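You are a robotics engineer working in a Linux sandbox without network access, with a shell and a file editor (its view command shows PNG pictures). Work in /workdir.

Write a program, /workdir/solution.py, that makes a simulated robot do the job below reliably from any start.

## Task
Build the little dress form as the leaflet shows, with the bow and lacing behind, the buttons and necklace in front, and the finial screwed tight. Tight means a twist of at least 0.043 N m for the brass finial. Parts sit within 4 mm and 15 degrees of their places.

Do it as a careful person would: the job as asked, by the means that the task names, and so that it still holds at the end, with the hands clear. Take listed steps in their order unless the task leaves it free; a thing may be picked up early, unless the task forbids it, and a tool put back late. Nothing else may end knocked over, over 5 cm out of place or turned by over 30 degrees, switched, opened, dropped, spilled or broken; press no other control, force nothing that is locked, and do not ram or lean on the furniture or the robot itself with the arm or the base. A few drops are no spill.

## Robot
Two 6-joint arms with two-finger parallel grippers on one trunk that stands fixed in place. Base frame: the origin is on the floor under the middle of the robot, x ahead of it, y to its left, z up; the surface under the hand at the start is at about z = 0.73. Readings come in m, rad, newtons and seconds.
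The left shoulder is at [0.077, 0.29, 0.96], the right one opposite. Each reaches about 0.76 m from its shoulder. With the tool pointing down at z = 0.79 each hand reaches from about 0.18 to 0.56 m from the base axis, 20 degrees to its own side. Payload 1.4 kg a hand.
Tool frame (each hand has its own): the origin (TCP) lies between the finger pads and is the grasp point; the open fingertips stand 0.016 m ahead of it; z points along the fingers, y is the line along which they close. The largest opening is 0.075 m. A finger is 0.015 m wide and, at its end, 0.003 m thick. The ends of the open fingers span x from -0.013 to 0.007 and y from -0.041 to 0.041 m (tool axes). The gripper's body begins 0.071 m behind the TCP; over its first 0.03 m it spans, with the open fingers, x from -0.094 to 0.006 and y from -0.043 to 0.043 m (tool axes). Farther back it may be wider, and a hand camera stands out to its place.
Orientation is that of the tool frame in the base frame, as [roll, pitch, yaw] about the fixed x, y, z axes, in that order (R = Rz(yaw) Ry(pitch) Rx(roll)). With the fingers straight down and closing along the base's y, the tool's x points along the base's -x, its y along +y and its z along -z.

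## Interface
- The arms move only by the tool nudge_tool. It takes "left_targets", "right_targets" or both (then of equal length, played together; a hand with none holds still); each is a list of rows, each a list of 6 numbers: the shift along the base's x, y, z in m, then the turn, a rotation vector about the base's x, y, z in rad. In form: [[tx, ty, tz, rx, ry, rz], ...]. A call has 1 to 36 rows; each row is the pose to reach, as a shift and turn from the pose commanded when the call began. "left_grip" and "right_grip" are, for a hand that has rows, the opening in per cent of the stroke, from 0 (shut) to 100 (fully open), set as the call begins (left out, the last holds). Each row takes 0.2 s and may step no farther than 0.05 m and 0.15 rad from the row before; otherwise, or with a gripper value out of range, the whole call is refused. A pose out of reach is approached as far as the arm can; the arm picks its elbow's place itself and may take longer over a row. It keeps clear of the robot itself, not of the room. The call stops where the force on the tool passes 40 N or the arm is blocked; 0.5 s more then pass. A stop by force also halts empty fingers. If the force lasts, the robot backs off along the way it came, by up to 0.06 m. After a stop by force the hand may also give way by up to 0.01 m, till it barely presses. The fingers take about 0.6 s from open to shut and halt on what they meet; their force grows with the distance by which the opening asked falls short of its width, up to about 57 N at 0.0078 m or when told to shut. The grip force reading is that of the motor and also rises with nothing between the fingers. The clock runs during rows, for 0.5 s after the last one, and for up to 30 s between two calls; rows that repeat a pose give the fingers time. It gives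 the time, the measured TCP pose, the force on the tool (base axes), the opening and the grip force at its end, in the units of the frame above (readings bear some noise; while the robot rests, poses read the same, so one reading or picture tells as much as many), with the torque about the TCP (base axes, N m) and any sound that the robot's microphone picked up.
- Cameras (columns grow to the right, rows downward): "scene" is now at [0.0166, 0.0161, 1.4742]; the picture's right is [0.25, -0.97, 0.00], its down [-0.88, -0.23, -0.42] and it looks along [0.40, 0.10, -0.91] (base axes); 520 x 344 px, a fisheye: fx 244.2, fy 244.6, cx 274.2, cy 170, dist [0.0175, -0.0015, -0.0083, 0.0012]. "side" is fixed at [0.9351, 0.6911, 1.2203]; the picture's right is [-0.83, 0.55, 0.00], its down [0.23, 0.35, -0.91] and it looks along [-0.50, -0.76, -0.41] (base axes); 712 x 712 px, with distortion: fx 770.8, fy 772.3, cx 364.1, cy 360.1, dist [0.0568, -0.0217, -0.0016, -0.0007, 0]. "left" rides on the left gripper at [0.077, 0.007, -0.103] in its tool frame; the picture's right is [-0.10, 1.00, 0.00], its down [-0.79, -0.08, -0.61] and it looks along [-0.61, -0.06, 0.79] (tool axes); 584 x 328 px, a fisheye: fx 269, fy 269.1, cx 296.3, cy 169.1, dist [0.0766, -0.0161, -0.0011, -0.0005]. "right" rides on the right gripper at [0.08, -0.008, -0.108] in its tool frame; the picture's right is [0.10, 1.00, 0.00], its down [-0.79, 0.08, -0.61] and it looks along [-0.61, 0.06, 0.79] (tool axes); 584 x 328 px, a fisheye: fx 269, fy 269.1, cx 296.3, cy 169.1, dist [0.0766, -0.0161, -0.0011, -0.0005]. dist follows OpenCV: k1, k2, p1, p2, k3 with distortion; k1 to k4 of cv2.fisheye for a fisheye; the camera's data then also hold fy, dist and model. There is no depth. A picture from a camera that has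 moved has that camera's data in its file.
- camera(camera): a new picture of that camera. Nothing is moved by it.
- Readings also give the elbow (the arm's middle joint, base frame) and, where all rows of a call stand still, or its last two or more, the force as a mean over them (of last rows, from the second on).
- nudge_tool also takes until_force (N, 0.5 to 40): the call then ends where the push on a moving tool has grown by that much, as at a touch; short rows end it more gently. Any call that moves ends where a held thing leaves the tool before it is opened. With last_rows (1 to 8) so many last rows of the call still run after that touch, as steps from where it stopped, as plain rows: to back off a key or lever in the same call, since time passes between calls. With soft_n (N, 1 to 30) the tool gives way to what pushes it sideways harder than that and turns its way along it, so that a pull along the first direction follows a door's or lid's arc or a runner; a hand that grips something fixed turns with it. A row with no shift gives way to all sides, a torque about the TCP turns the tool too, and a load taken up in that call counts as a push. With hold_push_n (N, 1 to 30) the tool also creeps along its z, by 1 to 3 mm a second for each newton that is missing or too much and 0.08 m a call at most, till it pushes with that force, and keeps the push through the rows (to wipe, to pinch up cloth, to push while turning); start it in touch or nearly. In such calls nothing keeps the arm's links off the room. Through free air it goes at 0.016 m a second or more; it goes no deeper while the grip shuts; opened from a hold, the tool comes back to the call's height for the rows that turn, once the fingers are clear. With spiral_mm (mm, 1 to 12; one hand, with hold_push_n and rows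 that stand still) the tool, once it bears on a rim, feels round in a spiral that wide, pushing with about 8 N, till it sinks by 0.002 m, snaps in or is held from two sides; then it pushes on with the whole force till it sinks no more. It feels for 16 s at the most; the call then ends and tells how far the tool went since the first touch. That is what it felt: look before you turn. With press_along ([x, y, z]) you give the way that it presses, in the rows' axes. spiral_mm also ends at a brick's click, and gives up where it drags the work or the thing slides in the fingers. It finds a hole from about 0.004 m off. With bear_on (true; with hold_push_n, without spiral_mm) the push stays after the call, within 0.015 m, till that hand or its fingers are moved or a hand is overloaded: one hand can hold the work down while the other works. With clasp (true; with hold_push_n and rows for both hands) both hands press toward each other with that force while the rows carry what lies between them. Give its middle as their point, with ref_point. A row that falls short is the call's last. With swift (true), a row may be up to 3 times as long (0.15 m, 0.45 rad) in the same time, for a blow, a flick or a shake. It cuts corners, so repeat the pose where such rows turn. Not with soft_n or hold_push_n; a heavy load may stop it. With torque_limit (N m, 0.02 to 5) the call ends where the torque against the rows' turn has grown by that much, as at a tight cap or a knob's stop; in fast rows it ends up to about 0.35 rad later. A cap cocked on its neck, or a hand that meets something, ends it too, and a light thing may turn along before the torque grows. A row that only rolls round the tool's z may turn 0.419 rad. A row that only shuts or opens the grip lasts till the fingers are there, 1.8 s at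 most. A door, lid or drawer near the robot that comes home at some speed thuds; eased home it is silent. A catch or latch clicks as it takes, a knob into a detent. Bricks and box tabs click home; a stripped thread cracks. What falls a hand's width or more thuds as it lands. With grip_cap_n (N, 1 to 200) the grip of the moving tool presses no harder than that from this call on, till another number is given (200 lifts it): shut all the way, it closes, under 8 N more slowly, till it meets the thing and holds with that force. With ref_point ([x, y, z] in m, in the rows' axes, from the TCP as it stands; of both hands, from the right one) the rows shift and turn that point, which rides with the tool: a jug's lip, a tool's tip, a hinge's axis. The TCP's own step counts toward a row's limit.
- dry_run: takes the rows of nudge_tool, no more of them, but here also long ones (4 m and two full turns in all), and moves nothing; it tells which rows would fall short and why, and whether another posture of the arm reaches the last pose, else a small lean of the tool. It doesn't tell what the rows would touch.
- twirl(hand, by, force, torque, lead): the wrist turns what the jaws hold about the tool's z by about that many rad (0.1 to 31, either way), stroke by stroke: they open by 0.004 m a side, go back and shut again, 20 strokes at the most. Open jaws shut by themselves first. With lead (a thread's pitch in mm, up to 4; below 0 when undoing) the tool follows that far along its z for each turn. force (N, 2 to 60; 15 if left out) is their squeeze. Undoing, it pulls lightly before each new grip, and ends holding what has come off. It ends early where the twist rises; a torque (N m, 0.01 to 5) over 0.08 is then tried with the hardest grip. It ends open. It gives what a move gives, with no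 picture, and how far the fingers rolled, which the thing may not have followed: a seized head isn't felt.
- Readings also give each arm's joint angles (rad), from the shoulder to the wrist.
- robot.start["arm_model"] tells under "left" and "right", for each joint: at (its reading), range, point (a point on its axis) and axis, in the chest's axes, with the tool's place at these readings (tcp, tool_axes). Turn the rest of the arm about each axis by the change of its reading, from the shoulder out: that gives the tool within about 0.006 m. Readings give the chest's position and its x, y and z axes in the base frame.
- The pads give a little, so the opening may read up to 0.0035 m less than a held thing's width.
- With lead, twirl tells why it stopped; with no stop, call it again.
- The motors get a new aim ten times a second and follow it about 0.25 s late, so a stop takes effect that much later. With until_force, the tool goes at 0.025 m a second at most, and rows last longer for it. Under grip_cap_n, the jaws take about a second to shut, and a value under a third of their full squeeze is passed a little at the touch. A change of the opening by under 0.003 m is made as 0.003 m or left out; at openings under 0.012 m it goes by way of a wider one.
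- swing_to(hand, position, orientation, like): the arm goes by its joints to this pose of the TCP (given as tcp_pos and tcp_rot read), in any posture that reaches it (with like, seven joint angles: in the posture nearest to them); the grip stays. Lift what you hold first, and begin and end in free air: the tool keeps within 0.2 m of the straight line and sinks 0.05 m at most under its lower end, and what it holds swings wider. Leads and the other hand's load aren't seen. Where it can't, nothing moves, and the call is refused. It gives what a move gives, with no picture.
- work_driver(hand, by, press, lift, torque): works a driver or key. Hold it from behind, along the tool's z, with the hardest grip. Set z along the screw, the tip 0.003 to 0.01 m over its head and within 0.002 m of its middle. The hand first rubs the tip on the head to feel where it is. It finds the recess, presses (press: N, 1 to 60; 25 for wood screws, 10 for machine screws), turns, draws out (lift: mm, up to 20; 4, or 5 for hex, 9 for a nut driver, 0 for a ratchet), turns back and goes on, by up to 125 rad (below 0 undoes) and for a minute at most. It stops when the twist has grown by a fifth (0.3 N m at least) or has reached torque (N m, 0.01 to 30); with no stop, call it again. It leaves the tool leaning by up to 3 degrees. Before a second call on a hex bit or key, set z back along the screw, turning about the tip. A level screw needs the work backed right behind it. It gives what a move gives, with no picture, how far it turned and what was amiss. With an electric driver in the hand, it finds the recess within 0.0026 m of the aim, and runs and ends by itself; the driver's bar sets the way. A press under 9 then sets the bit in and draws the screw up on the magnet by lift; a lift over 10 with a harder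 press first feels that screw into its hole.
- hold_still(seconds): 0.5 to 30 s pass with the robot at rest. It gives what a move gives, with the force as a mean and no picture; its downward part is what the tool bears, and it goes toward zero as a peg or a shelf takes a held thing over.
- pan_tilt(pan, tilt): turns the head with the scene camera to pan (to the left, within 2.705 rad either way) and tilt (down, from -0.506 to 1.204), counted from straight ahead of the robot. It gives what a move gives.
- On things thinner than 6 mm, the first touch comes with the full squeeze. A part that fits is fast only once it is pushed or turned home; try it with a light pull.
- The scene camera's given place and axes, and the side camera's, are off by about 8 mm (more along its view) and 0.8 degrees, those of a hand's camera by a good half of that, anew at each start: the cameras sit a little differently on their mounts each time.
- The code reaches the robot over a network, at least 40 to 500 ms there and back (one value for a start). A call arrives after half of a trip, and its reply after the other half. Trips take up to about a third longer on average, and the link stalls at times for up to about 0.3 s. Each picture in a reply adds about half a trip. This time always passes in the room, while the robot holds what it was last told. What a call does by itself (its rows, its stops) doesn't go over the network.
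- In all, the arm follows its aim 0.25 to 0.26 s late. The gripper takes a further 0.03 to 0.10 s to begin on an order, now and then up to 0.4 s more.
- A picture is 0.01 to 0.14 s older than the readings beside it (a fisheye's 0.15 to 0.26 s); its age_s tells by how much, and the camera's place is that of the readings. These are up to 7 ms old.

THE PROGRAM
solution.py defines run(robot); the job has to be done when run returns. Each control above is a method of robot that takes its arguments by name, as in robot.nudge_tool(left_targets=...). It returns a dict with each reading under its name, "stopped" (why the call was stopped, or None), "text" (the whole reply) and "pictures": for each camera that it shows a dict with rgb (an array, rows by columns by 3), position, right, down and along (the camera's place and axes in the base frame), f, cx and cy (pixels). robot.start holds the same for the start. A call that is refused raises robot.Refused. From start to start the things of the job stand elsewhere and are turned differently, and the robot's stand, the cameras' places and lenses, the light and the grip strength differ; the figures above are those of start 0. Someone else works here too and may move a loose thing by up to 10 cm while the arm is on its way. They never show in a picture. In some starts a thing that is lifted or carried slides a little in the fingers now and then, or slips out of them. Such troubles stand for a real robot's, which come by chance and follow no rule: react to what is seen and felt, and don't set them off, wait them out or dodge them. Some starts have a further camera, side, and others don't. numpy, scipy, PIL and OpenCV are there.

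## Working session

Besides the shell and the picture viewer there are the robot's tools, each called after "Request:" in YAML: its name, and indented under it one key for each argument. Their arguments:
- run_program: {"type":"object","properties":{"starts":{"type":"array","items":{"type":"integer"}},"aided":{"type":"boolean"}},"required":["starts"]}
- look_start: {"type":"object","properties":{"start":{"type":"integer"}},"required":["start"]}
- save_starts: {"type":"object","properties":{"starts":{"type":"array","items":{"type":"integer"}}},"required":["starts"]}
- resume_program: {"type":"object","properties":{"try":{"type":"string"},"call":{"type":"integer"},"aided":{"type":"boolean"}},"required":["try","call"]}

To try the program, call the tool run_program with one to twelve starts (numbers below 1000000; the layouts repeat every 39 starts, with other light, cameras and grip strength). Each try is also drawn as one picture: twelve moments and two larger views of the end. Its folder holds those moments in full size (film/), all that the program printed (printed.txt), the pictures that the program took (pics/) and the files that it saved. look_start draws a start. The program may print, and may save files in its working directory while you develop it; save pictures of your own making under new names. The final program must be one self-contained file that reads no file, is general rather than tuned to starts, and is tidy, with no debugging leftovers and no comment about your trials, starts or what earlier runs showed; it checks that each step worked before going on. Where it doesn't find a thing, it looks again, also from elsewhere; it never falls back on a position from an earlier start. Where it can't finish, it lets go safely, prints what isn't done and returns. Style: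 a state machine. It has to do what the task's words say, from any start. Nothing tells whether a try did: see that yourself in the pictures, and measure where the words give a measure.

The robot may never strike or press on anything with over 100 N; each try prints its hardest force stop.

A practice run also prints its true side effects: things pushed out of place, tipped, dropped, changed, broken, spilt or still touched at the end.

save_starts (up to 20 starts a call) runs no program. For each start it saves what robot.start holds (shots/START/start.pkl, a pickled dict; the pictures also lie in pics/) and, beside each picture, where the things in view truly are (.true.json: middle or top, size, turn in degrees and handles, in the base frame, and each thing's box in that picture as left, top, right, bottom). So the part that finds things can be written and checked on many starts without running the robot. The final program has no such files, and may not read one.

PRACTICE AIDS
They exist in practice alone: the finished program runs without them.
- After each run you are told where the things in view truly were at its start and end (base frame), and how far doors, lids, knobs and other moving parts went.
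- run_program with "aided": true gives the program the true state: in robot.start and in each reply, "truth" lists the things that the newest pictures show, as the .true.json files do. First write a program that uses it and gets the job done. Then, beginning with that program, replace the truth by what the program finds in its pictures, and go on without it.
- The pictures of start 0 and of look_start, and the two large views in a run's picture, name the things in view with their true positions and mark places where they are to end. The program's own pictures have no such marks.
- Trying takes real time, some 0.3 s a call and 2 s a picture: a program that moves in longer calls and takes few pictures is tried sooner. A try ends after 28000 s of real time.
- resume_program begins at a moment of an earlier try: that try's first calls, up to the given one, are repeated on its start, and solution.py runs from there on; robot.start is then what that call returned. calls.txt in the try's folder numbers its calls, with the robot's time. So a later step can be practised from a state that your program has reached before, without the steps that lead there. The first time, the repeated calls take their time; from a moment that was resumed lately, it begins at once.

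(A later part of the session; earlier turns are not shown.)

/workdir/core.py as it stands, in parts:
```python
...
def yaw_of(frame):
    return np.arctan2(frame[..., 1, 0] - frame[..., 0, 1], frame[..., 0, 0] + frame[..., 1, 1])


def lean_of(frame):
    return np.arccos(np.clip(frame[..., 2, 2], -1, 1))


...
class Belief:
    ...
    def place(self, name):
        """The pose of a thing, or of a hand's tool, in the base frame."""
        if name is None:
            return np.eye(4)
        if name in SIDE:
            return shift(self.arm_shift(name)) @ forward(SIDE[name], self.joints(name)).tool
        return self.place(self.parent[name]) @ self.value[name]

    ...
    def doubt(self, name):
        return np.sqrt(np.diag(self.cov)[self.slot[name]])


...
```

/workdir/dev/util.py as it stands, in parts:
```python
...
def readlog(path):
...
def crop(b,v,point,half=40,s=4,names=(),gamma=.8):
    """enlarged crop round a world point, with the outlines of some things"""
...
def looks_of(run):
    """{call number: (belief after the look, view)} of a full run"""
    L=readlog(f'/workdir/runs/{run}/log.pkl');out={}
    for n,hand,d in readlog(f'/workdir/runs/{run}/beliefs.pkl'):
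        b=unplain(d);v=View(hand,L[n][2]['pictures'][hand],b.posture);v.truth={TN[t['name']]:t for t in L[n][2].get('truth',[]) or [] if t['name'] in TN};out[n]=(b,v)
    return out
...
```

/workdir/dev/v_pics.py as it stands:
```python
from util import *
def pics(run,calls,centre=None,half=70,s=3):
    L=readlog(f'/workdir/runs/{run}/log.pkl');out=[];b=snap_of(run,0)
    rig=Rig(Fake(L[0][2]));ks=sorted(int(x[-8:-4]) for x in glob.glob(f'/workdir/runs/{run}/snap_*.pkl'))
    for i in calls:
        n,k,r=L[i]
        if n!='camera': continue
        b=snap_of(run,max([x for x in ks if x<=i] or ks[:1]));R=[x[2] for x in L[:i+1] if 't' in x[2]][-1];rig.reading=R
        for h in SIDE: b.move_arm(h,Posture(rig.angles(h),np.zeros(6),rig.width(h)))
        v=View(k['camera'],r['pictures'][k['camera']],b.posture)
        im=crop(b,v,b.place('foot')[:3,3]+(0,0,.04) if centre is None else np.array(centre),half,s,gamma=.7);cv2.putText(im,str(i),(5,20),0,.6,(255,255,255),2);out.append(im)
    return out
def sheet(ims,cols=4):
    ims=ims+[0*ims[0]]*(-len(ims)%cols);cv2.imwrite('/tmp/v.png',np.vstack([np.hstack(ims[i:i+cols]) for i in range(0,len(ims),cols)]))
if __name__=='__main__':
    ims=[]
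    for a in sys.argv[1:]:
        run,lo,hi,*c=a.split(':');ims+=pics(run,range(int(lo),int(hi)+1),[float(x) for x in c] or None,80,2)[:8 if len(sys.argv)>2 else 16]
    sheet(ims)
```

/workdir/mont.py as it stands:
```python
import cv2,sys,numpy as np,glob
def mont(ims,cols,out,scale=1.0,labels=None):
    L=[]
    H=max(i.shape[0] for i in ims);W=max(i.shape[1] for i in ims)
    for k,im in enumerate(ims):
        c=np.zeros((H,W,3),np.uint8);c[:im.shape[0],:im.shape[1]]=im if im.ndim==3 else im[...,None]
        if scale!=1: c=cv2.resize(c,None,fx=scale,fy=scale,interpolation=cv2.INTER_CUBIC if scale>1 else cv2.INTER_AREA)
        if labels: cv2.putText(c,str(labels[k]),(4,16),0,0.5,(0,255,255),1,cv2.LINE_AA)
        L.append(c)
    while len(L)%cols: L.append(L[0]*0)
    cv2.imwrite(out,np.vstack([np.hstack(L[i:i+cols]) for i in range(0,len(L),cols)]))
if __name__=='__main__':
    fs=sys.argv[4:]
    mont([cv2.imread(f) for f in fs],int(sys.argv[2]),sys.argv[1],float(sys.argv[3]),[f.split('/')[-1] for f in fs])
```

Request:
run_program:
  starts: [109,111,112,113,114,116]
  aided: false

```text
start 109: the program ran to its end; ended at 932 s after 630 calls; force stops 0; side effects: none; picture: runs/035_start109/film.png
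truly, at the start (base frame, m): cast foot middle [0.446, -0.067, 0.752], turned -134.0 degrees; turned column middle [0.3, -0.152, 0.759], turned -97.0 degrees; large skirt hoop middle [0.632, 0.024, 0.755], turned -119.0 degrees; middle skirt hoop middle [0.386, -0.254, 0.755], turned 119.0 degrees; small skirt hoop middle [0.53, 0.178, 0.755], turned -176.0 degrees; hip block middle [0.353, -0.021, 0.758], turned -104.0 degrees; corset block middle [0.559, -0.112, 0.76], turned -159.0 degrees; bust block middle [0.65, 0.225, 0.761], turned 89.0 degrees; neck piece middle [0.362, -0.104, 0.752], turned 47.0 degrees; brass finial middle [0.409, 0.011, 0.748], turned -63.0 degrees; teal project board middle [0.467, -0.088, 0.734], turned -134.0 degrees; dress form leaflet middle [0.65, -0.297, 0.863], turned -135.0 degrees
truly, at the end (base frame, m): cast foot middle [0.446, -0.067, 0.752], turned -135.0 degrees; turned column middle [0.446, -0.067, 0.775], turned -49.0 degrees; large skirt hoop middle [0.447, -0.067, 0.801], turned -137.0 degrees; middle skirt hoop middle [0.447, -0.067, 0.823], turned 45.0 degrees; small skirt hoop middle [0.447, -0.066, 0.845], turned 135.0 degrees; hip block middle [0.45, -0.069, 0.87], turned -133.0 degrees; corset block middle [0.444, -0.064, 0.9], turned -135.0 degrees; bust block middle [0.444, -0.064, 0.933], turned -132.0 degrees; neck piece middle [0.447, -0.066, 0.958], turned 46.0 degrees; brass finial middle [0.447, -0.066, 0.973], turned -87.0 degrees
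Setback: the column doesn't go on.
Setback: the large hoop doesn't go on.
Setback: the right arm stopped: stopped in row 10 (right hand): the held thing left the tool; the commanded pose is now the measured one.
Setback: the left arm stopped: stopped in row 10 (left hand): the held thing left the tool; the commanded pose is now the measured one.
The dress form is built.

start 111: the program ran to its end; ended at 841 s after 589 calls; force stops 0; side effects: none; picture: runs/035_start111/film.png
truly, at the start (base frame, m): cast foot middle [0.403, -0.05, 0.752], turned -135.0 degrees; turned column middle [0.333, 0.023, 0.759], turned -6.0 degrees; large skirt hoop middle [0.59, 0.039, 0.755], turned -120.0 degrees; middle skirt hoop middle [0.298, -0.231, 0.755], turned 44.0 degrees; small skirt hoop middle [0.425, 0.129, 0.755], turned 16.0 degrees; hip block middle [0.231, -0.137, 0.758], turned 25.0 degrees; corset block middle [0.515, -0.096, 0.76], turned -160.0 degrees; bust block middle [0.508, 0.234, 0.761], turned -45.0 degrees; neck piece middle [0.36, -0.129, 0.752], turned -80.0 degrees; brass finial middle [0.325, 0.081, 0.739], turned -69.0 degrees; teal project board middle [0.424, -0.071, 0.734], turned -135.0 degrees; dress form leaflet middle [0.612, -0.275, 0.863], turned -133.0 degrees
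truly, at the end (base frame, m): cast foot middle [0.403, -0.049, 0.752], turned -135.0 degrees; turned column middle [0.403, -0.049, 0.775], turned -49.0 degrees; large skirt hoop middle [0.404, -0.049, 0.801], turned -137.0 degrees; middle skirt hoop middle [0.404, -0.049, 0.823], turned 47.0 degrees; small skirt hoop middle [0.403, -0.049, 0.845], turned -43.0 degrees; hip block middle [0.407, -0.052, 0.87], turned -134.0 degrees; corset block middle [0.401, -0.047, 0.9], turned -137.0 degrees; bust block middle [0.401, -0.047, 0.933], turned -132.0 degrees; neck piece middle [0.403, -0.049, 0.958], turned -135.0 degrees; brass finial middle [0.403, -0.049, 0.973], turned -105.0 degrees; dress form leaflet middle [0.612, -0.275, 0.863], turned -133.0 degrees
The dress form is built.

start 112: the program ran to its end; ended at 1291 s after 565 calls; force stops 0; side effects: none; picture: runs/035_start112/film.png
truly, at the start (base frame, m): cast foot middle [0.363, -0.068, 0.752], turned -135.0 degrees; turned column middle [0.275, -0.013, 0.759], turned 88.0 degrees; large skirt hoop middle [0.551, 0.02, 0.755], turned -120.0 degrees; middle skirt hoop middle [0.279, -0.324, 0.755], turned -141.0 degrees; small skirt hoop middle [0.424, 0.084, 0.755], turned -105.0 degrees; hip block middle [0.224, -0.16, 0.758], turned -159.0 degrees; corset block middle [0.475, -0.115, 0.76], turned -160.0 degrees; bust block middle [0.544, 0.226, 0.761], turned 149.0 degrees; neck piece middle [0.328, -0.136, 0.752], turned 37.0 degrees; brass finial middle [0.326, 0.055, 0.748], turned -90.0 degrees; teal project board middle [0.384, -0.089, 0.734], turned -135.0 degrees; dress form leaflet middle [0.567, -0.322, 0.863], turned -134.0 degrees
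truly, at the end (base frame, m): cast foot middle [0.363, -0.068, 0.752], turned -135.0 degrees; turned column middle [0.364, -0.068, 0.775], turned 46.0 degrees; large skirt hoop middle [0.364, -0.068, 0.801], turned 136.0 degrees; middle skirt hoop middle [0.364, -0.067, 0.823], turned -134.0 degrees; small skirt hoop middle [0.363, -0.067, 0.845], turned -134.0 degrees; hip block middle [0.224, -0.16, 0.758], turned -159.0 degrees; corset block middle [0.475, -0.115, 0.76], turned -160.0 degrees; bust block middle [0.519, 0.152, 0.761], turned -134.0 degrees; neck piece middle [0.384, -0.212, 0.752], turned 13.0 degrees; brass finial middle [0.289, -0.158, 0.75], turned -32.0 degrees; dress form leaflet middle [0.567, -0.322, 0.863], turned -134.0 degrees
Setback: the hip isn't where it was expected.
Setback: the hip isn't where it was expected.
Setback: the hip isn't where it was expected.
Setback: the hip isn't where it was expected.
Setback: the hip isn't where it was expected.
Setback: the left arm stopped: out of reach.
Setback: the hip needs another grasp.
Setback: the hip isn't where it was expected.
Setback: the hip isn't where it was expected.
Setback: the left arm stopped: out of reach.
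Setback: the hip isn't where it was expected.
Setback: the left arm stopped: out of reach.
Setback: the hip needs another grasp.
Setback: the hip isn't where it was expected.
Setback: the left arm stopped: out of reach.
Setback: the hip isn't where it was expected.
Setback: the hip isn't where it was expected.
Setback: the hip isn't where it was expected.
Setback: the hip isn't where it was expected.
Setback: the hip isn't where it was expected.
Setback: the hip isn't where it was expected.
Setback: the hip isn't where it was expected.
Setback: the right arm stopped: out of reach.
Setback: the hip isn't where it was expected.
Setback: the hip isn't where it was expected.
Setback: the hip isn't where it was expected.
Not done: the hip isn't fitted; the corset isn't fitted; the bust isn't fitted; the neck isn't fitted; the finial isn't fitted.

start 113: the program ran to its end; ended at 902 s after 541 calls; force stops 0; side effects: none; picture: runs/035_start113/film.png
truly, at the start (base frame, m): cast foot middle [0.42, -0.05, 0.752], turned -90.0 degrees; turned column middle [0.289, -0.147, 0.759], turned 74.0 degrees; large skirt hoop middle [0.49, 0.145, 0.755], turned -75.0 degrees; middle skirt hoop middle [0.495, -0.24, 0.755], turned -110.0 degrees; small skirt hoop middle [0.355, 0.1, 0.755], turned -60.0 degrees; hip block middle [0.363, -0.176, 0.758], turned -107.0 degrees; corset block middle [0.532, -0.004, 0.76], turned -115.0 degrees; bust block middle [0.36, 0.274, 0.761], turned -79.0 degrees; neck piece middle [0.478, -0.133, 0.752], turned -86.0 degrees; brass finial middle [0.268, -0.03, 0.739], turned -26.0 degrees; teal project board middle [0.45, -0.05, 0.734], turned -90.0 degrees; dress form leaflet middle [0.726, -0.026, 0.863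], turned -90.0 degrees
truly, at the end (base frame, m): cast foot middle [0.42, -0.05, 0.752], turned -90.0 degrees; turned column middle [0.42, -0.05, 0.775], turned 84.0 degrees; large skirt hoop middle [0.42, -0.05, 0.801], turned 176.0 degrees; middle skirt hoop middle [0.42, -0.05, 0.823], turned -89.0 degrees; small skirt hoop middle [0.42, -0.05, 0.845], turned -90.0 degrees; hip block middle [0.424, -0.05, 0.87], turned -92.0 degrees; corset block middle [0.416, -0.05, 0.9], turned -93.0 degrees; bust block middle [0.416, -0.05, 0.933], turned -88.0 degrees; neck piece middle [0.419, -0.05, 0.958], turned 180.0 degrees; brass finial middle [0.419, -0.05, 0.973], turned -1.0 degrees
Setback: the middle hoop isn't where it was expected.
The dress form is built.

start 114: the program ran to its end; ended at 1174 s after 657 calls; force stops 0; side effects: none; picture: runs/035_start114/film.png
truly, at the start (base frame, m): cast foot middle [0.474, 0.021, 0.752], turned -135.0 degrees; turned column middle [0.339, -0.098, 0.759], turned -135.0 degrees; large skirt hoop middle [0.661, 0.109, 0.755], turned -120.0 degrees; middle skirt hoop middle [0.423, -0.168, 0.755], turned -18.0 degrees; small skirt hoop middle [0.491, 0.205, 0.755], turned 142.0 degrees; hip block middle [0.375, 0.125, 0.756], turned 84.0 degrees; corset block middle [0.586, -0.026, 0.76], turned -160.0 degrees; bust block middle [0.647, 0.279, 0.761], turned -152.0 degrees; neck piece middle [0.411, -0.018, 0.752], turned 35.0 degrees; brass finial middle [0.46, 0.127, 0.75], turned -135.0 degrees; teal project board middle [0.495, 0.0, 0.734], turned -135.0 degrees; dress form leaflet middle [0.686, -0.191, 0.863], turned -135.0 degrees
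truly, at the end (base frame, m): cast foot middle [0.474, 0.021, 0.752], turned -136.0 degrees; turned column middle [0.474, 0.021, 0.775], turned -138.0 degrees; large skirt hoop middle [0.474, 0.022, 0.801], turned -138.0 degrees; middle skirt hoop middle [0.474, 0.022, 0.823], turned 48.0 degrees; small skirt hoop middle [0.473, 0.022, 0.845], turned 138.0 degrees; hip block middle [0.477, 0.019, 0.87], turned -132.0 degrees; corset block middle [0.471, 0.024, 0.9], turned -136.0 degrees; bust block middle [0.47, 0.025, 0.933], turned -132.0 degrees; neck piece middle [0.473, 0.022, 0.958], turned -44.0 degrees; brass finial middle [0.473, 0.022, 0.973], turned -81.0 degrees
Setback: the column isn't where it was expected.
Setback: the left arm stopped: stopped in row 4 (left hand): the held thing left the tool; the commanded pose is now the measured one.
The dress form is built.

start 116: the program ran to its end; ended at 796 s after 576 calls; force stops 0; side effects: none; picture: runs/035_start116/film.png
truly, at the start (base frame, m): cast foot middle [0.403, -0.05, 0.752], turned -135.0 degrees; turned column middle [0.356, 0.122, 0.751], turned 44.0 degrees; large skirt hoop middle [0.59, 0.039, 0.755], turned -120.0 degrees; middle skirt hoop middle [0.323, -0.288, 0.755], turned -40.0 degrees; small skirt hoop middle [0.463, 0.102, 0.755], turned -105.0 degrees; hip block middle [0.278, -0.084, 0.758], turned 114.0 degrees; corset block middle [0.515, -0.096, 0.76], turned -160.0 degrees; bust block middle [0.548, 0.239, 0.761], turned 93.0 degrees; neck piece middle [0.454, -0.224, 0.752], turned -122.0 degrees; brass finial middle [0.339, 0.069, 0.748], turned -57.0 degrees; teal project board middle [0.424, -0.071, 0.734], turned -135.0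 degrees; dress form leaflet middle [0.629, -0.255, 0.863], turned -134.0 degrees
truly, at the end (base frame, m): cast foot middle [0.403, -0.05, 0.752], turned -135.0 degrees; turned column middle [0.404, -0.05, 0.775], turned 45.0 degrees; large skirt hoop middle [0.404, -0.05, 0.801], turned -135.0 degrees; middle skirt hoop middle [0.405, -0.049, 0.823], turned -135.0 degrees; small skirt hoop middle [0.405, -0.049, 0.845], turned -134.0 degrees; hip block middle [0.409, -0.052, 0.87], turned -134.0 degrees; corset block middle [0.403, -0.046, 0.9], turned -134.0 degrees; bust block middle [0.403, -0.046, 0.933], turned -134.0 degrees; neck piece middle [0.406, -0.049, 0.958], turned -45.0 degrees; brass finial middle [0.406, -0.049, 0.973], turned 123.0 degrees
The dress form is built.
```

```bash
cd /workdir && grep -n "STATE\|found" runs/035_start112/notes.txt | cut -c1-200 | sed -n '1,75p'
```

```text
1:[0 t0 c1] STATE find_board 
6:[7 t9 c2] STATE survey 
19:[28 t43 c22] found foo:0.79 col:0.70 lar:0.70 mid:0.76 sma:0.73 hip:0.59 cor:0.72 bus:0.71 nec:0.74 fin:0.59
20:[28 t43 c23] STATE decide 
21:[28 t43 c25] STATE fetch finial right ease 0.35 tilt 41 skew 0 spot [ 284.3 -164. ] lean 21
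34:[40 t76 c26] STATE stage 
43:[48 t87 c27] STATE decide 
44:[48 t87 c29] STATE fetch neck right ease 1.00 tilt 30 skew -15 spot [ 380.3 -219.6] lean 0
55:[58 t101 c31] STATE stage 
64:[66 t109 c31] STATE decide 
65:[66 t109 c32] STATE fetch bust left ease 1.00 tilt 30 skew 0 spot [522.7 138.9] lean 0
79:[79 t123 c34] STATE stage 
88:[87 t133 c34] STATE decide 
89:[87 t133 c35] STATE fetch column left ease 1.00 tilt 30 skew 0 seat
103:[100 t148 c37] STATE fit 
128:[123 t173 c40] STATE decide 
129:[123 t173 c41] STATE fetch large hoop left ease 1.00 tilt 30 skew 0 seat
139:[132 t185 c41] STATE fit 
158:[149 t209 c44] STATE decide 
159:[149 t209 c45] STATE fetch middle hoop right ease 0.84 tilt 15 skew 0 seat
169:[158 t222 c46] STATE fit 
191:[178 t249 c49] STATE decide 
192:[178 t249 c49] STATE fetch small hoop left ease 1.00 tilt 30 skew 0 seat
207:[192 t267 c52] STATE fit 
225:[208 t285 c54] STATE decide 
226:[208 t285 c55] STATE fetch hip right ease 0.53 tilt 5 skew 0 seat
232:[213 t296 c55] STATE recover the hip isn't where it was expected @confirm:2084 < pick:2173 < fetch:2718 < g:2858
235:[215 t301 c55] STATE decide 
236:[215 t301 c55] STATE search 
242:[224 t320 c74] found hip:0.59
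243:[224 t320 c74] STATE decide 
244:[224 t320 c75] STATE fetch hip right ease 0.53 tilt 5 skew 0 seat
249:[228 t344 c75] STATE recover the hip isn't where it was expected @confirm:2084 < pick:2173 < fetch:2718 < g:2858
252:[230 t349 c75] STATE decide 
253:[230 t349 c75] STATE search 
259:[239 t368 c99] found hip:0.64
260:[239 t368 c100] STATE decide 
261:[239 t368 c100] STATE fetch hip right ease 0.51 tilt 4 skew 0 seat
266:[243 t398 c101] STATE recover the hip isn't where it was expected @confirm:2084 < pick:2173 < fetch:2718 < g:2858
269:[245 t403 c101] STATE decide 
270:[245 t403 c101] STATE search 
276:[254 t420 c107] found hip:0.62
277:[254 t420 c108] STATE decide 
278:[254 t420 c108] STATE fetch hip right ease 0.53 tilt 5 skew 0 seat
283:[258 t431 c109] STATE recover the hip isn't where it was expected @confirm:2084 < pick:2173 < fetch:2718 < g:2858
286:[260 t437 c109] STATE decide 
287:[260 t437 c109] STATE search 
293:[269 t456 c125] found hip:0.62
294:[269 t456 c126] STATE decide 
295:[269 t456 c126] STATE fetch hip right ease 0.53 tilt 5 skew 0 seat
300:[273 t478 c127] STATE recover the hip isn't where it was expected @confirm:2084 < pick:2173 < fetch:2718 < g:2858
303:[275 t484 c127] STATE decide 
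304:[275 t484 c127] STATE search 
310:[284 t502 c133] found hip:0.63
311:[284 t502 c134] STATE decide 
312:[284 t502 c134] STATE fetch hip left ease 0.70 tilt 15 skew 0 seat
314:[286 t520 c135] STATE recover the left arm stopped: out of reach @command:1568 < follow:1585 < travel:1598 < g:2858 < pick:2167 < fetch:2718 < g:2858
316:[287 t526 c135] STATE decide 
317:[287 t526 c135] STATE fetch hip left ease 0.70 tilt 15 skew 0 seat
320:[289 t532 c136] STATE recover the hip needs another grasp @pick:2175 < fetch:2718 < g:2858
322:[290 t538 c136] STATE decide 
323:[290 t538 c137] STATE fetch hip right ease 0.53 tilt 5 skew 0 seat
328:[294 t544 c137] STATE recover the hip isn't where it was expected @confirm:2084 < pick:2173 < fetch:2718 < g:2858
331:[296 t550 c137] STATE decide 
332:[296 t550 c137] STATE search 
338:[305 t568 c156] found hip:0.60
339:[305 t568 c157] STATE decide 
340:[305 t568 c158] STATE fetch hip right ease 0.53 tilt 5 skew 0 seat
345:[309 t593 c158] STATE recover the hip isn't where it was expected @confirm:2084 < pick:2173 < fetch:2718 < g:2858
348:[311 t598 c158] STATE decide 
349:[311 t598 c158] STATE search 
355:[320 t616 c167] found hip:0.63
356:[320 t616 c168] STATE decide 
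357:[320 t616 c168] STATE fetch hip left ease 0.70 tilt 15 skew 0 seat
359:[322 t634 c168] STATE recover the left arm stopped: out of reach @command:1568 < follow:1585 < travel:1598 < g:2858 < pick:2167 < fetch:2718 < g:2858
```

View /workdir/runs/035_start112/film.png

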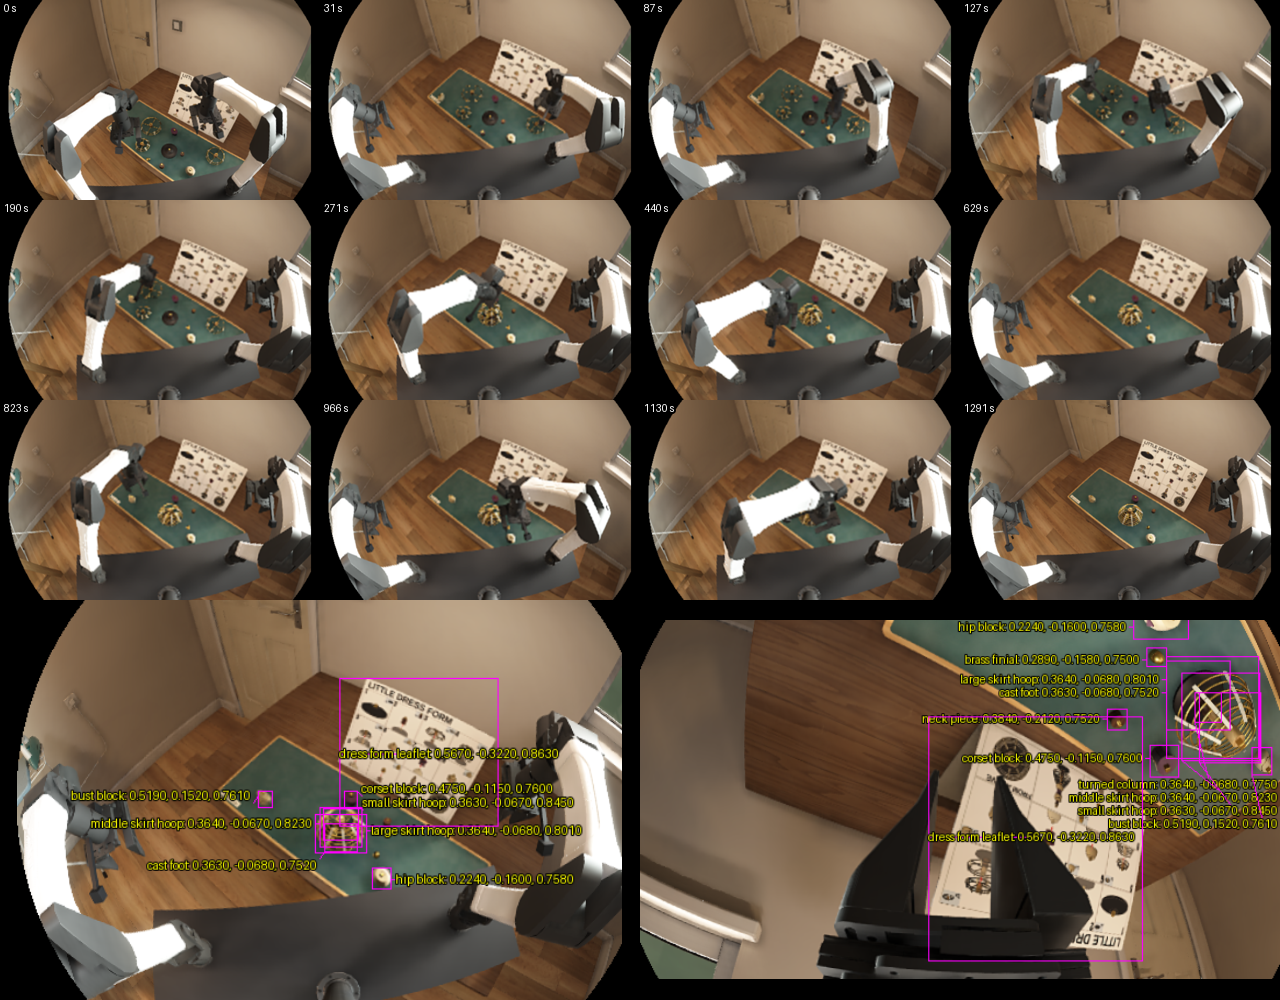

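```bash
cd /workdir/dev && export OMP_NUM_THREADS=1 OPENBLAS_NUM_THREADS=1 && sed -n '226,232p;244,249p;312,328p' ../runs/035_start112/notes.txt | cut -c1-200; python3 - <<'EOF'
from util import *
Lk=looks_of('035_start112');ims=[]
for n in [k for k in Lk if 208<k<260 or 286<k<295][:12]:
    b,v=Lk[n]
    if 'hip' not in b.value: continue
    ims.append(crop(b,v,b.place('hip')[:3,3]+(0,0,.02),80,2,['hip']));cv2.putText(ims[-1],str(n),(5,20),0,.6,(255,255,255),2)
    print(n,b.place('hip')[:3,3],yaw_of(b.place('hip'))*57.3,lean_of(b.place('hip'))*57.3,b.doubt('hip')*np.r_[[1000]*3,[57.3]*3])
from v_pics import sheet
sheet(ims)
L=readlog('/workdir/runs/035_start112/log.pkl');print(L[286][2]['text'][:600])
EOF
```

```text
[208 t285 c55] STATE fetch hip right ease 0.53 tilt 5 skew 0 seat
[209 t290 c55] travel l off [ 0.2  0.  -0.   0.   0.3  0.3]
[210 t294 c55] travel r off [-0.4 -0.1  0.1 -0.3 -0.3 -0.2]
[211 t294 c55] look r rig:0.96/0.80/107 boa:0.99/0.93/54 lar:0.87/0.66/63 mid:0.84/0.63/23 hip:0.94/0.79/49 || 
[212 t296 c55] glide r miss [0.  0.5 1. ] [ 0.2 -0.  -0.1]
[213 t296 c55] look r rig:0.96/0.78/108 boa:0.99/0.91/41 col:0.82/0.50/19 lar:0.96/0.80/24 || 
[213 t296 c55] STATE recover the hip isn't where it was expected @confirm:2084 < pick:2173 < fetch:2718 < g:2858
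[224 t320 c75] STATE fetch hip right ease 0.53 tilt 5 skew 0 seat
[225 t342 c75] travel r off [ 0.4  0.6 -0.4  0.1  0.6 -0.2]
[226 t342 c75] look r rig:0.93/0.75/108 boa:0.99/0.94/58 lar:0.84/0.68/61 mid:0.89/0.75/22 hip:0.96/0.80/49 || 
[227 t344 c75] glide r miss [-0.6  0.3  0.7] [ 0.3 -0.2 -0.4]
[228 t344 c75] look r rig:0.95/0.75/108 boa:0.99/0.90/43 col:0.66/0.29/19 lar:0.94/0.77/26 || 
[228 t344 c75] STATE recover the hip isn't where it was expected @confirm:2084 < pick:2173 < fetch:2718 < g:2858
[284 t502 c134] STATE fetch hip left ease 0.70 tilt 15 skew 0 seat
[285 t514 c134] travel r off [ 0.3  0.   0.1 -0.2 -0.2  0.2]
[286 t520 c135] STATE recover the left arm stopped: out of reach @command:1568 < follow:1585 < travel:1598 < g:2858 < pick:2167 < fetch:2718 < g:2858
[287 t526 c135] travel l off [ 0.3  0.   0.6 -0.8  0.2 -0. ]
[287 t526 c135] STATE decide 
[287 t526 c135] STATE fetch hip left ease 0.70 tilt 15 skew 0 seat
[288 t532 c136] travel l off [ 0.  -0.3  0.2 -0.  -0.1  0. ]
[289 t532 c136] look l lef:1.00/0.95/108 boa:0.87/0.79/39 mid:0.71/0.50/196 sma:0.70/0.43/111 hip:0.95/0.76/132 || 
[289 t532 c136] STATE recover the hip needs another grasp @pick:2175 < fetch:2718 < g:2858
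[290 t538 c136] travel l off [ 0.2  0.   0.3 -0.3  0.   0.2]
[290 t538 c136] STATE decide 
[290 t538 c137] STATE fetch hip right ease 0.53 tilt 5 skew 0 seat
[291 t542 c137] travel r off [ 0.5  0.1 -0.1  0.1 -0.1  0.4]
[292 t542 c137] look r rig:0.97/0.85/108 boa:1.00/0.97/57 lar:0.90/0.72/59 mid:0.90/0.72/22 hip:0.99/0.90/37 || 
[293 t544 c137] glide r miss [-1.5 -0.  -0.4] [-0.   0.  -0.1]
[294 t544 c137] look r rig:0.96/0.80/108 boa:1.00/0.96/45 col:0.92/0.67/12 lar:0.96/0.80/18 || 
[294 t544 c137] STATE recover the hip isn't where it was expected @confirm:2084 < pick:2173 < fetch:2718 < g:2858
211 [ 0.22 -0.16  0.74] -157.61025324246646 0.5076226209291849 [0.41 0.36 0.07 0.07 0.07 1.95]
213 [ 0.22 -0.16  0.74] -157.62559956781442 0.5064487766620216 [0.41 0.36 0.07 0.07 0.07 1.95]
226 [ 0.22 -0.16  0.74] -157.79144802243565 0.31388386336759355 [0.41 0.36 0.14 0.1  0.1  1.92]
228 [ 0.22 -0.16  0.74] -157.78945648438605 0.31299510211184495 [0.41 0.35 0.14 0.1  0.1  1.92]
241 [ 0.22 -0.16  0.74] -160.45730057202147 2.4643559148505556 [0.44 0.38 0.32 0.3  0.33 1.76]
243 [ 0.22 -0.16  0.74] -160.44688199028204 2.4714122742785167 [0.44 0.37 0.32 0.3  0.33 1.76]
256 [ 0.22 -0.16  0.74] -158.54942808229427 0.36019722911028984 [0.41 0.36 0.14 0.09 0.09 1.98]
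258 [ 0.22 -0.16  0.74] -158.55099776304226 0.36032530821167336 [0.41 0.36 0.14 0.09 0.09 1.98]
289 [ 0.22 -0.16  0.74] -160.068573955803 0.492892341381869 [0.32 0.32 0.14 0.09 0.09 0.67]
292 [ 0.22 -0.16  0.74] -159.23702724119516 0.5057889774971919 [0.43 0.39 0.14 0.09 0.09 2.23]
294 [ 0.22 -0.16  0.74] -159.24523712238963 0.5062845719382825 [0.42 0.39 0.14 0.09 0.09 2.23]
t: 519.5
left_tcp_pos: [0.2167, -0.171, 0.8407]
left_tcp_rot: [3.103, 0.337, 1.834]
left_ft_force: [-0.3, -0.8, 2.6]
left_wrist_torque: [0.06, 0.04, -0.03]
left_width: 0.0281
left_finger_force: 0.1
left_joint angles: [1.262, 0.82, 0.0, 1.225, 0.759, 1.593, -0.044]
left_elbow: [0.1249, 0.0969, 1.1401]
left hand out of reach, approached as far as the arm can: row 24 (row 24: the arm would meet the robot's body; short by 0.005 m and 0.0 rad)
right_tcp_pos: [0.2204, -0.3921, 1.0185]
right_tcp_rot: [3.084, 0.204, 2.871]
right_ft_force: [0.9, -1.1, 0.3]
right_wrist_torque: [-0.01, -0.02, 0.05]
right
```

View /tmp/v.png

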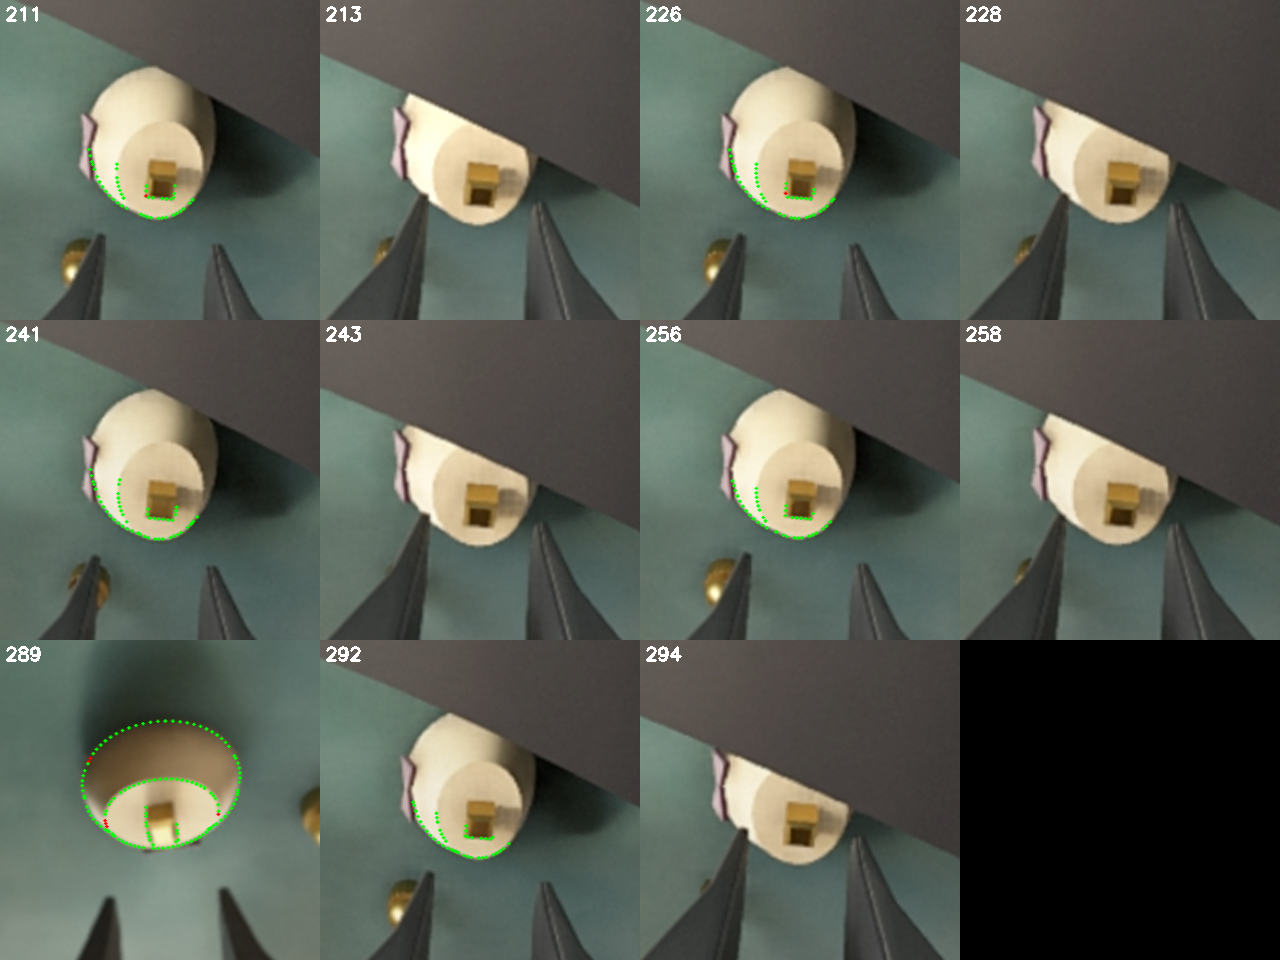

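```bash
cd /workdir && grep -n "recover" runs/035_start109/notes.txt | cut -c1-200; n=$(grep -n "column doesn't" runs/035_start109/notes.txt | head -1 | cut -d: -f1); sed -n "$((n-32)),$((n+22))p" runs/035_start109/notes.txt | cut -c1-190;  n=$(grep -n "large hoop doesn't" runs/035_start109/notes.txt | head -1 | cut -d: -f1); echo; sed -n "$((n-26)),$((n+22))p" runs/035_start109/notes.txt | cut -c1-190
```

```text
94:[92 t154 c38] STATE recover the column doesn't go on @lower:2336 < fit:2344 < fit:2742 < g:2858
143:[133 t206 c44] STATE recover the large hoop doesn't go on @lower:2336 < fit:2344 < fit:2742 < g:2858
246:[222 t322 c60] STATE recover the right arm stopped: stopped in row 10 (right hand): the held thing left the tool; the commanded pose is now the measured one @command:1568 < follow:1585 < travel:15
271:[245 t385 c82] STATE recover the left arm stopped: stopped in row 10 (left hand): the held thing left the tool; the commanded pose is now the measured one @command:1568 < follow:1585 < travel:1598
[64 t125 c33] STATE decide 
[64 t125 c34] STATE fetch column left ease 1.00 tilt 30 skew 0 seat
[65 t128 c34] travel l off [-0.1 -0.2  0.3 -0.2 -0.5 -0.3]
[66 t128 c34] look l lef:0.99/0.85/109 boa:0.98/0.86/87 col:0.94/0.78/127 || 
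[67 t130 c35] glide l miss [-0.2 -1.3  0.9] [-0.1 -0.1  0. ]
[68 t130 c35] look l lef:0.99/0.89/109 boa:0.91/0.76/91 col:0.95/0.79/136 || 
[69 t132 c35] glide l miss [1.1 0.1 0.4] [ 0.1 -0.3  0.4]
[70 t132 c35] look l lef:0.99/0.89/109 boa:0.84/0.66/89 col:0.95/0.78/137 || 
[71 t133 c35] grip l 0 -> 8.0
[72 t135 c35] glide l miss [-0.7  1.  -2.3] [ 0.1  0.1 -0. ]
[73 t135 c35] look l boa:0.99/0.92/87 col:0.96/0.76/112 || 
[73 t135 c35] STATE fit 
[74 t138 c35] travel l off [ 0.4  0.   0.1 -0.2  0.2 -0. ]
[75 t142 c36] travel r off [ 0.1 -0.1 -0.5  0.8  0.2 -0.1]
[75 t142 c36] watch True
[76 t142 c36] look l boa:0.99/0.94/96 col:0.99/0.80/111 || 
[77 t142 c36] look r rig:0.98/0.94/109 boa:0.56/0.36/109 col:0.99/0.85/68 || 
[78 t144 c36] glide l miss [ 0.8  1.8 -0.4] [ 0.2 -0.   0.5]
[79 t144 c37] look l boa:0.96/0.81/94 col:0.92/0.70/112 || 
[80 t144 c37] look r rig:0.98/0.94/109 boa:0.60/0.39/103 col:0.98/0.76/60 || 
[81 t146 c37] glide l miss [-0.   1.2 -0.9] [0.1 0.1 0.1]
[82 t146 c37] look l boa:0.96/0.79/96 col:0.93/0.67/111 || 
[83 t146 c38] look r rig:0.98/0.94/109 boa:0.60/0.39/103 col:0.98/0.72/61 || 
[84 t148 c38] glide l miss [-0.3  0.5 -0.6] [-0.1  0.1 -0.1]
[85 t148 c38] look l boa:0.95/0.77/96 col:0.93/0.69/108 || 
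[86 t148 c38] look r rig:0.98/0.95/109 boa:0.60/0.39/103 col:0.97/0.74/62 || 
[87 t149 c38] glide l miss [-0.2  0.   0.1] [ 0.1  0.2 -0.2]
[88 t149 c38] look l boa:0.96/0.80/94 col:0.94/0.69/108 || 
[89 t149 c38] look r rig:0.98/0.95/109 boa:0.60/0.39/103 col:0.99/0.76/62 || 
[90 t151 c38] glide l miss [-0.2 -0.7  2.7] [-0.3 -0.2  0. ]
[91 t152 c38] glide l miss [ 0.4 -0.3  1.3] [0.  0.  0.1]
[92 t154 c38] glide l miss [ 1.  -0.6  6.1] [-0.2 -0.2  0.1]
[92 t154 c38] STATE recover the column doesn't go on @lower:2336 < fit:2344 < fit:2742 < g:2858
[93 t156 c38] glide l miss [ 1.5 -1.7 -1.8] [ 0.1  0.1 -0. ]
[94 t159 c39] travel r off [-0.2 -0.1  0.2 -0.3 -0.3 -0.1]
[94 t159 c39] STATE decide 
[94 t159 c39] STATE fit 
[95 t160 c39] travel l off [ 0.   0.3 -0.3  0.1  0.1  0.1]
[96 t164 c39] travel r off [ 0.  -0.5  0.3  0.2  0.7  0.2]
[96 t164 c39] watch True
[97 t164 c39] look l boa:0.99/0.93/90 col:0.97/0.70/111 || 
[98 t164 c39] look r rig:0.98/0.91/109 boa:0.37/0.15/93 col:0.89/0.74/67 || 
[99 t167 c39] glide l miss [-0.1 -0.   0.1] [-0.2 -0.1  0.2]
[100 t167 c40] look l boa:0.94/0.76/95 col:0.96/0.70/114 || 
[101 t167 c40] look r rig:0.98/0.91/109 boa:0.39/0.16/87 col:0.92/0.73/63 || 
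[102 t169 c40] glide l miss [-0.1 -0.5  0.1] [-0.1  0.2 -0.1]
[103 t170 c40] glide l miss [-0.   0.4  0.7] [-0.2 -0.2  0.1]
[104 t171 c40] grip l 28 -> 28.2
[105 t173 c40] glide l miss [ 0.1 -0.1 -2.8] [0.  0.1 0. ]
[106 t173 c40] look l lef:0.96/0.81/109 boa:0.99/0.93/93 col:0.90/0.69/128 || 
[107 t173 c40] look r rig:0.98/0.92/109 boa:0.37/0.15/86 col:0.93/0.81/77 || 
[107 t173 c40] STATE decide 
[107 t173 c41] STATE fetch large hoop left ease 0.89 tilt 40 skew 0 seat
[108 t177 c41] travel l off [ 0.2  0.   0.3 -0.5  0.3  0. ]
[109 t177 c41] look l lef:0.98/0.85/109 boa:1.00/0.97/72 lar:0.94/0.75/372 || 

[110 t179 c41] glide l miss [0.2 0.  0.1] [ 0.3 -0.1 -0. ]
[111 t179 c42] look l lef:0.98/0.85/109 boa:0.95/0.81/69 lar:0.93/0.72/440 || 
[112 t181 c42] glide l miss [0.3 0.6 0.7] [ 0.2 -0.1  0.1]
[113 t181 c42] look l lef:0.99/0.87/109 boa:0.83/0.52/64 lar:0.92/0.68/426 || 
[114 t182 c42] grip l 0 -> 8.0
[115 t183 c42] glide l miss [-0.3  0.9 -4. ] [ 0.2  0.4 -0. ]
[116 t183 c42] look l boa:0.92/0.86/68 lar:0.90/0.68/403 || 
[116 t183 c42] STATE fit 
[117 t188 c42] travel r off [-0.5 -0.2  0.3 -0.2 -0.6 -0.8]
[118 t191 c42] travel l off [-0.1 -0.   0.3  0.1 -0.  -0.1]
[119 t196 c42] travel r off [ 0.1 -0.6  0.6 -1.8  0.3  2. ]
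[119 t196 c42] watch True
[120 t196 c43] look l boa:0.90/0.72/104 col:0.52/0.31/123 lar:0.87/0.62/403 || 
[121 t196 c43] look r rig:0.97/0.88/109 boa:0.32/0.22/64 col:0.97/0.86/84 lar:0.67/0.36/320 || 
[122 t198 c43] glide l miss [-0.4 -0.2  0.5] [ 0.2  0.2 -0.3]
[123 t198 c43] look l boa:0.90/0.71/103 col:0.62/0.40/120 lar:0.87/0.63/404 || 
[124 t198 c43] look r rig:0.94/0.82/109 boa:0.65/0.47/58 col:0.86/0.74/85 lar:0.72/0.45/326 || 
[125 t200 c43] glide l miss [-1.1 -0.1 -1.7] [0.1 0.2 0.1]
[126 t200 c43] look l boa:0.88/0.66/103 col:0.64/0.39/124 lar:0.85/0.62/404 || 
[127 t200 c44] look r rig:0.94/0.81/109 boa:0.67/0.56/58 col:0.90/0.73/85 lar:0.72/0.45/322 || 
[128 t201 c44] glide l miss [ 0.  -0.4 -0.1] [-0.1  0.1  0. ]
[129 t201 c44] look l boa:0.88/0.65/103 col:0.73/0.46/125 lar:0.87/0.63/403 || 
[130 t201 c44] look r rig:0.96/0.84/109 boa:0.50/0.25/58 col:0.89/0.68/85 lar:0.74/0.49/324 || 
[131 t203 c44] glide l miss [ 1.2 -0.6  2.8] [-0.2 -0.1  0.2]
[132 t204 c44] glide l miss [ 0.7 -0.9  2.2] [-0.5 -0.2 -0. ]
[133 t206 c44] glide l miss [ 1.3 -1.5  6.1] [-0.7 -0.6 -0.1]
[133 t206 c44] STATE recover the large hoop doesn't go on @lower:2336 < fit:2344 < fit:2742 < g:2858
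[134 t208 c44] glide l miss [-0.1  1.  -4.8] [0.2 0.1 0.1]
[135 t212 c44] travel r off [-0.  -0.3  0.4 -0.3 -0.3 -0.4]
[135 t212 c44] STATE decide 
[135 t212 c44] STATE fit 
[136 t213 c44] travel l off [-0.1  0.1  0.4 -0.6 -0.  -0. ]
[137 t217 c44] travel r off [ 0.2 -0.6  0.4  0.1  0.7  0.8]
[137 t217 c44] watch True
[138 t217 c45] look l boa:0.89/0.77/104 col:0.62/0.36/125 lar:0.88/0.63/403 || 
[139 t217 c45] look r rig:0.96/0.92/109 boa:0.45/0.28/81 col:0.96/0.78/74 lar:0.67/0.40/322 || 
[140 t219 c45] glide l miss [-0.   1.1  0.6] [ 0.3  0.  -0.1]
[141 t219 c45] look l boa:0.87/0.62/103 col:0.77/0.50/122 lar:0.87/0.63/402 || 
[142 t219 c46] look r rig:0.96/0.88/109 boa:0.51/0.33/74 col:0.90/0.68/74 lar:0.80/0.51/329 || 
[143 t221 c46] glide l miss [-1.1  0.7 -2.5] [ 0.2 -0.  -0.2]
[144 t221 c46] look l boa:0.87/0.64/102 col:0.65/0.38/120 lar:0.87/0.63/401 || 
[145 t221 c46] look r rig:0.98/0.91/109 boa:0.49/0.33/73 col:0.84/0.68/72 lar:0.79/0.51/330 || 
[146 t223 c46] glide l miss [ 0.2 -0.1 -0.7] [ 0.  -0.2 -0.1]
[147 t223 c46] look l boa:0.85/0.62/102 col:0.66/0.38/125 lar:0.87/0.63/401 || 
[148 t223 c46] look r rig:0.97/0.88/109 boa:0.51/0.34/74 col:0.84/0.57/75 lar:0.79/0.51/329 || 
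[149 t225 c47] glide l miss [-0.6  0.1  1.3] [-0.1  0.1  0.1]
[150 t226 c47] glide l miss [ 0.6 -0.6  1.1] [-0.2 -0.   0.2]
[151 t227 c47] grip l 28 -> 28.2
[152 t229 c47] glide l miss [ 1.6 -1.5 -0.8] [-0.1 -0.1 -0. ]
```

```bash
cd /workdir && tail -32 runs/035_start116/notes.txt | cut -c1-200; for s in 109 111 113 114 116; do grep -c "STATE straighten" runs/035_start$s/notes.txt; grep "twist" runs/035_start$s/notes.txt | awk '{for(i=1;i<=NF;i++) if($i=="wind") printf "%s ", $(i+1)}'; echo; done
```

```text
[553 t762 c107] look l lef:0.95/0.87/108 boa:0.78/0.67/76 || 
[553 t762 c107] twist [-5.  -5.  -5.3 -5.3 -5.5 -3.4 -9.  -5.5] wind 5.2 thread -0.9 [] 
[554 t762 c108] look r rig:0.98/0.85/105 boa:0.99/0.90/73 bus:0.86/0.57/71 nec:0.99/0.85/60 fin:0.82/0.53/73 || 
[554 t762 c108] STATE straighten 
[555 t767 c108] travel r off [ 0.   0.2  0.1 -0.  -0.1 -0.4]
[556 t768 c108] travel l off [ 0.1 -0.1  0.   0.1 -0.   0.1]
[556 t768 c108] watch True
[557 t768 c108] look l lef:0.96/0.87/108 boa:0.78/0.67/76 cor:0.97/0.78/45 bus:0.97/0.80/64 nec:0.77/0.54/17 || 
[558 t768 c108] look r rig:0.99/0.96/105 boa:0.98/0.94/76 bus:0.93/0.62/56 nec:0.98/0.78/60 fin:0.91/0.61/74 || 
[559 t770 c108] glide r miss [-0.8  0.1  1.2] [0.  0.  0.1]
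[560 t770 c109] look l lef:0.96/0.88/108 boa:0.79/0.68/76 cor:0.96/0.76/45 bus:0.98/0.84/64 nec:0.87/0.62/17 || 
[561 t770 c109] look r rig:1.00/0.97/105 boa:0.98/0.95/79 bus:0.95/0.65/77 nec:1.00/0.79/62 fin:0.84/0.53/78 || 
[562 t772 c109] glide r miss [-0.7  0.3  1.5] [0.  0.  0.1]
[563 t772 c109] look r rig:1.00/0.96/105 boa:1.00/0.98/83 bus:0.93/0.61/80 nec:0.98/0.84/64 fin:0.84/0.52/83 || 
[564 t773 c109] glide r miss [0.1 0.2 0.3] [ 0.1 -0.1  0. ]
[565 t773 c109] look r rig:1.00/0.96/105 boa:0.98/0.96/84 bus:0.94/0.65/83 nec:0.98/0.81/64 fin:0.84/0.59/84 || 
[566 t774 c109] grip r 14 -> 16.6
[567 t775 c109] grip r 0 -> 16.6
[568 t781 c109] glide r miss [1.8 1.3 0.6] [ 0.3 -0.6  0.2]
[569 t782 c109] grip r 30 -> 29.4
[570 t784 c109] glide r miss [1.7 1.3 0.3] [ 0.1 -0.2  0.1]
[570 t784 c109] STATE inspect 
[571 t786 c110] travel r off [-0.  -0.1  0.2 -0.3 -0.   0.4]
[572 t788 c110] travel l off [ 0.1 -0.   0.  -0.  -0.   0.1]
[572 t788 c110] watch True
[573 t788 c110] look l lef:0.97/0.90/108 boa:0.83/0.71/75 || 
[573 t788 c110] twist [ 1.1  1.1  0.1  0.7 -4.4  5.4  4.8 -5.5] wind -0.6 thread -0.7 [] 
[574 t788 c110] look r rig:0.96/0.84/105 boa:1.00/0.96/72 bus:0.90/0.61/68 nec:0.94/0.71/63 fin:0.85/0.57/72 || 
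[574 t788 c110] STATE finish 
[575 t792 c110] travel l off [ 0.2 -0.2  0.6 -0.5  0.   0.4]
[576 t796 c111] travel r off [ 0.1 -0.4  0.2 -0.2 -0.1 -0.3]
[576 t796 c111] END rss 373 wall 2115
1
1.1 2.7 3.0 3.1 3.2 3.3 3.4 3.7 3.6 3.7 3.8 3.9 3.9 4.0 4.0 4.1 4.1 4.2 4.1 4.2 4.2 4.2 4.2 4.3 4.2 4.3 4.2 4.3 4.3 4.4 4.3 4.3 4.4 4.3 4.3 4.5 4.5 4.5 4.4 6.8 7.9 9.7 5.8 5.9 0.2 
1
2.5 2.9 3.2 3.3 3.4 3.5 3.6 3.8 3.8 4.6 4.7 4.7 4.7 4.8 5.0 5.1 5.0 5.0 5.1 5.1 5.1 5.1 5.2 5.3 5.2 5.2 5.7 5.7 5.7 5.6 5.7 5.7 5.6 5.6 5.7 5.7 5.7 5.7 5.7 5.8 5.9 5.9 6.0 5.9 5.9 6.0 6.0 6.1 5.9 6.6 7.7 9.6 6.2 6.2 -0.4 
1
2.0 3.6 3.7 4.0 4.1 4.6 4.7 4.7 4.9 5.1 5.2 5.2 5.2 5.3 5.3 5.3 5.4 5.4 5.5 5.4 5.4 5.4 5.5 5.6 5.5 5.5 5.5 5.5 5.5 5.6 5.6 5.5 5.5 5.5 6.5 7.8 8.9 9.7 6.2 6.2 -0.4 
1
5.0 5.0 5.0 5.2 5.2 5.3 5.3 5.3 5.4 5.4 5.4 5.4 5.5 5.5 5.4 5.4 5.4 5.4 5.8 6.0 6.2 6.1 5.5 5.5 5.4 5.5 5.5 5.5 5.5 5.5 5.5 5.4 5.5 5.5 5.4 5.4 5.5 5.4 5.4 5.4 5.5 5.4 5.4 6.1 7.9 8.9 9.8 5.6 5.6 -1.3 
1
1.1 4.4 4.5 4.5 4.6 4.8 5.1 5.1 5.1 5.1 5.1 5.1 5.2 5.2 5.2 5.2 5.2 5.3 5.2 5.2 5.2 5.2 5.2 5.2 5.2 5.3 5.2 5.2 5.4 5.4 5.3 5.2 5.3 5.7 5.4 5.2 5.3 5.4 5.3 5.2 6.0 7.4 8.3 5.2 9.7 5.5 5.2 -0.6 
```

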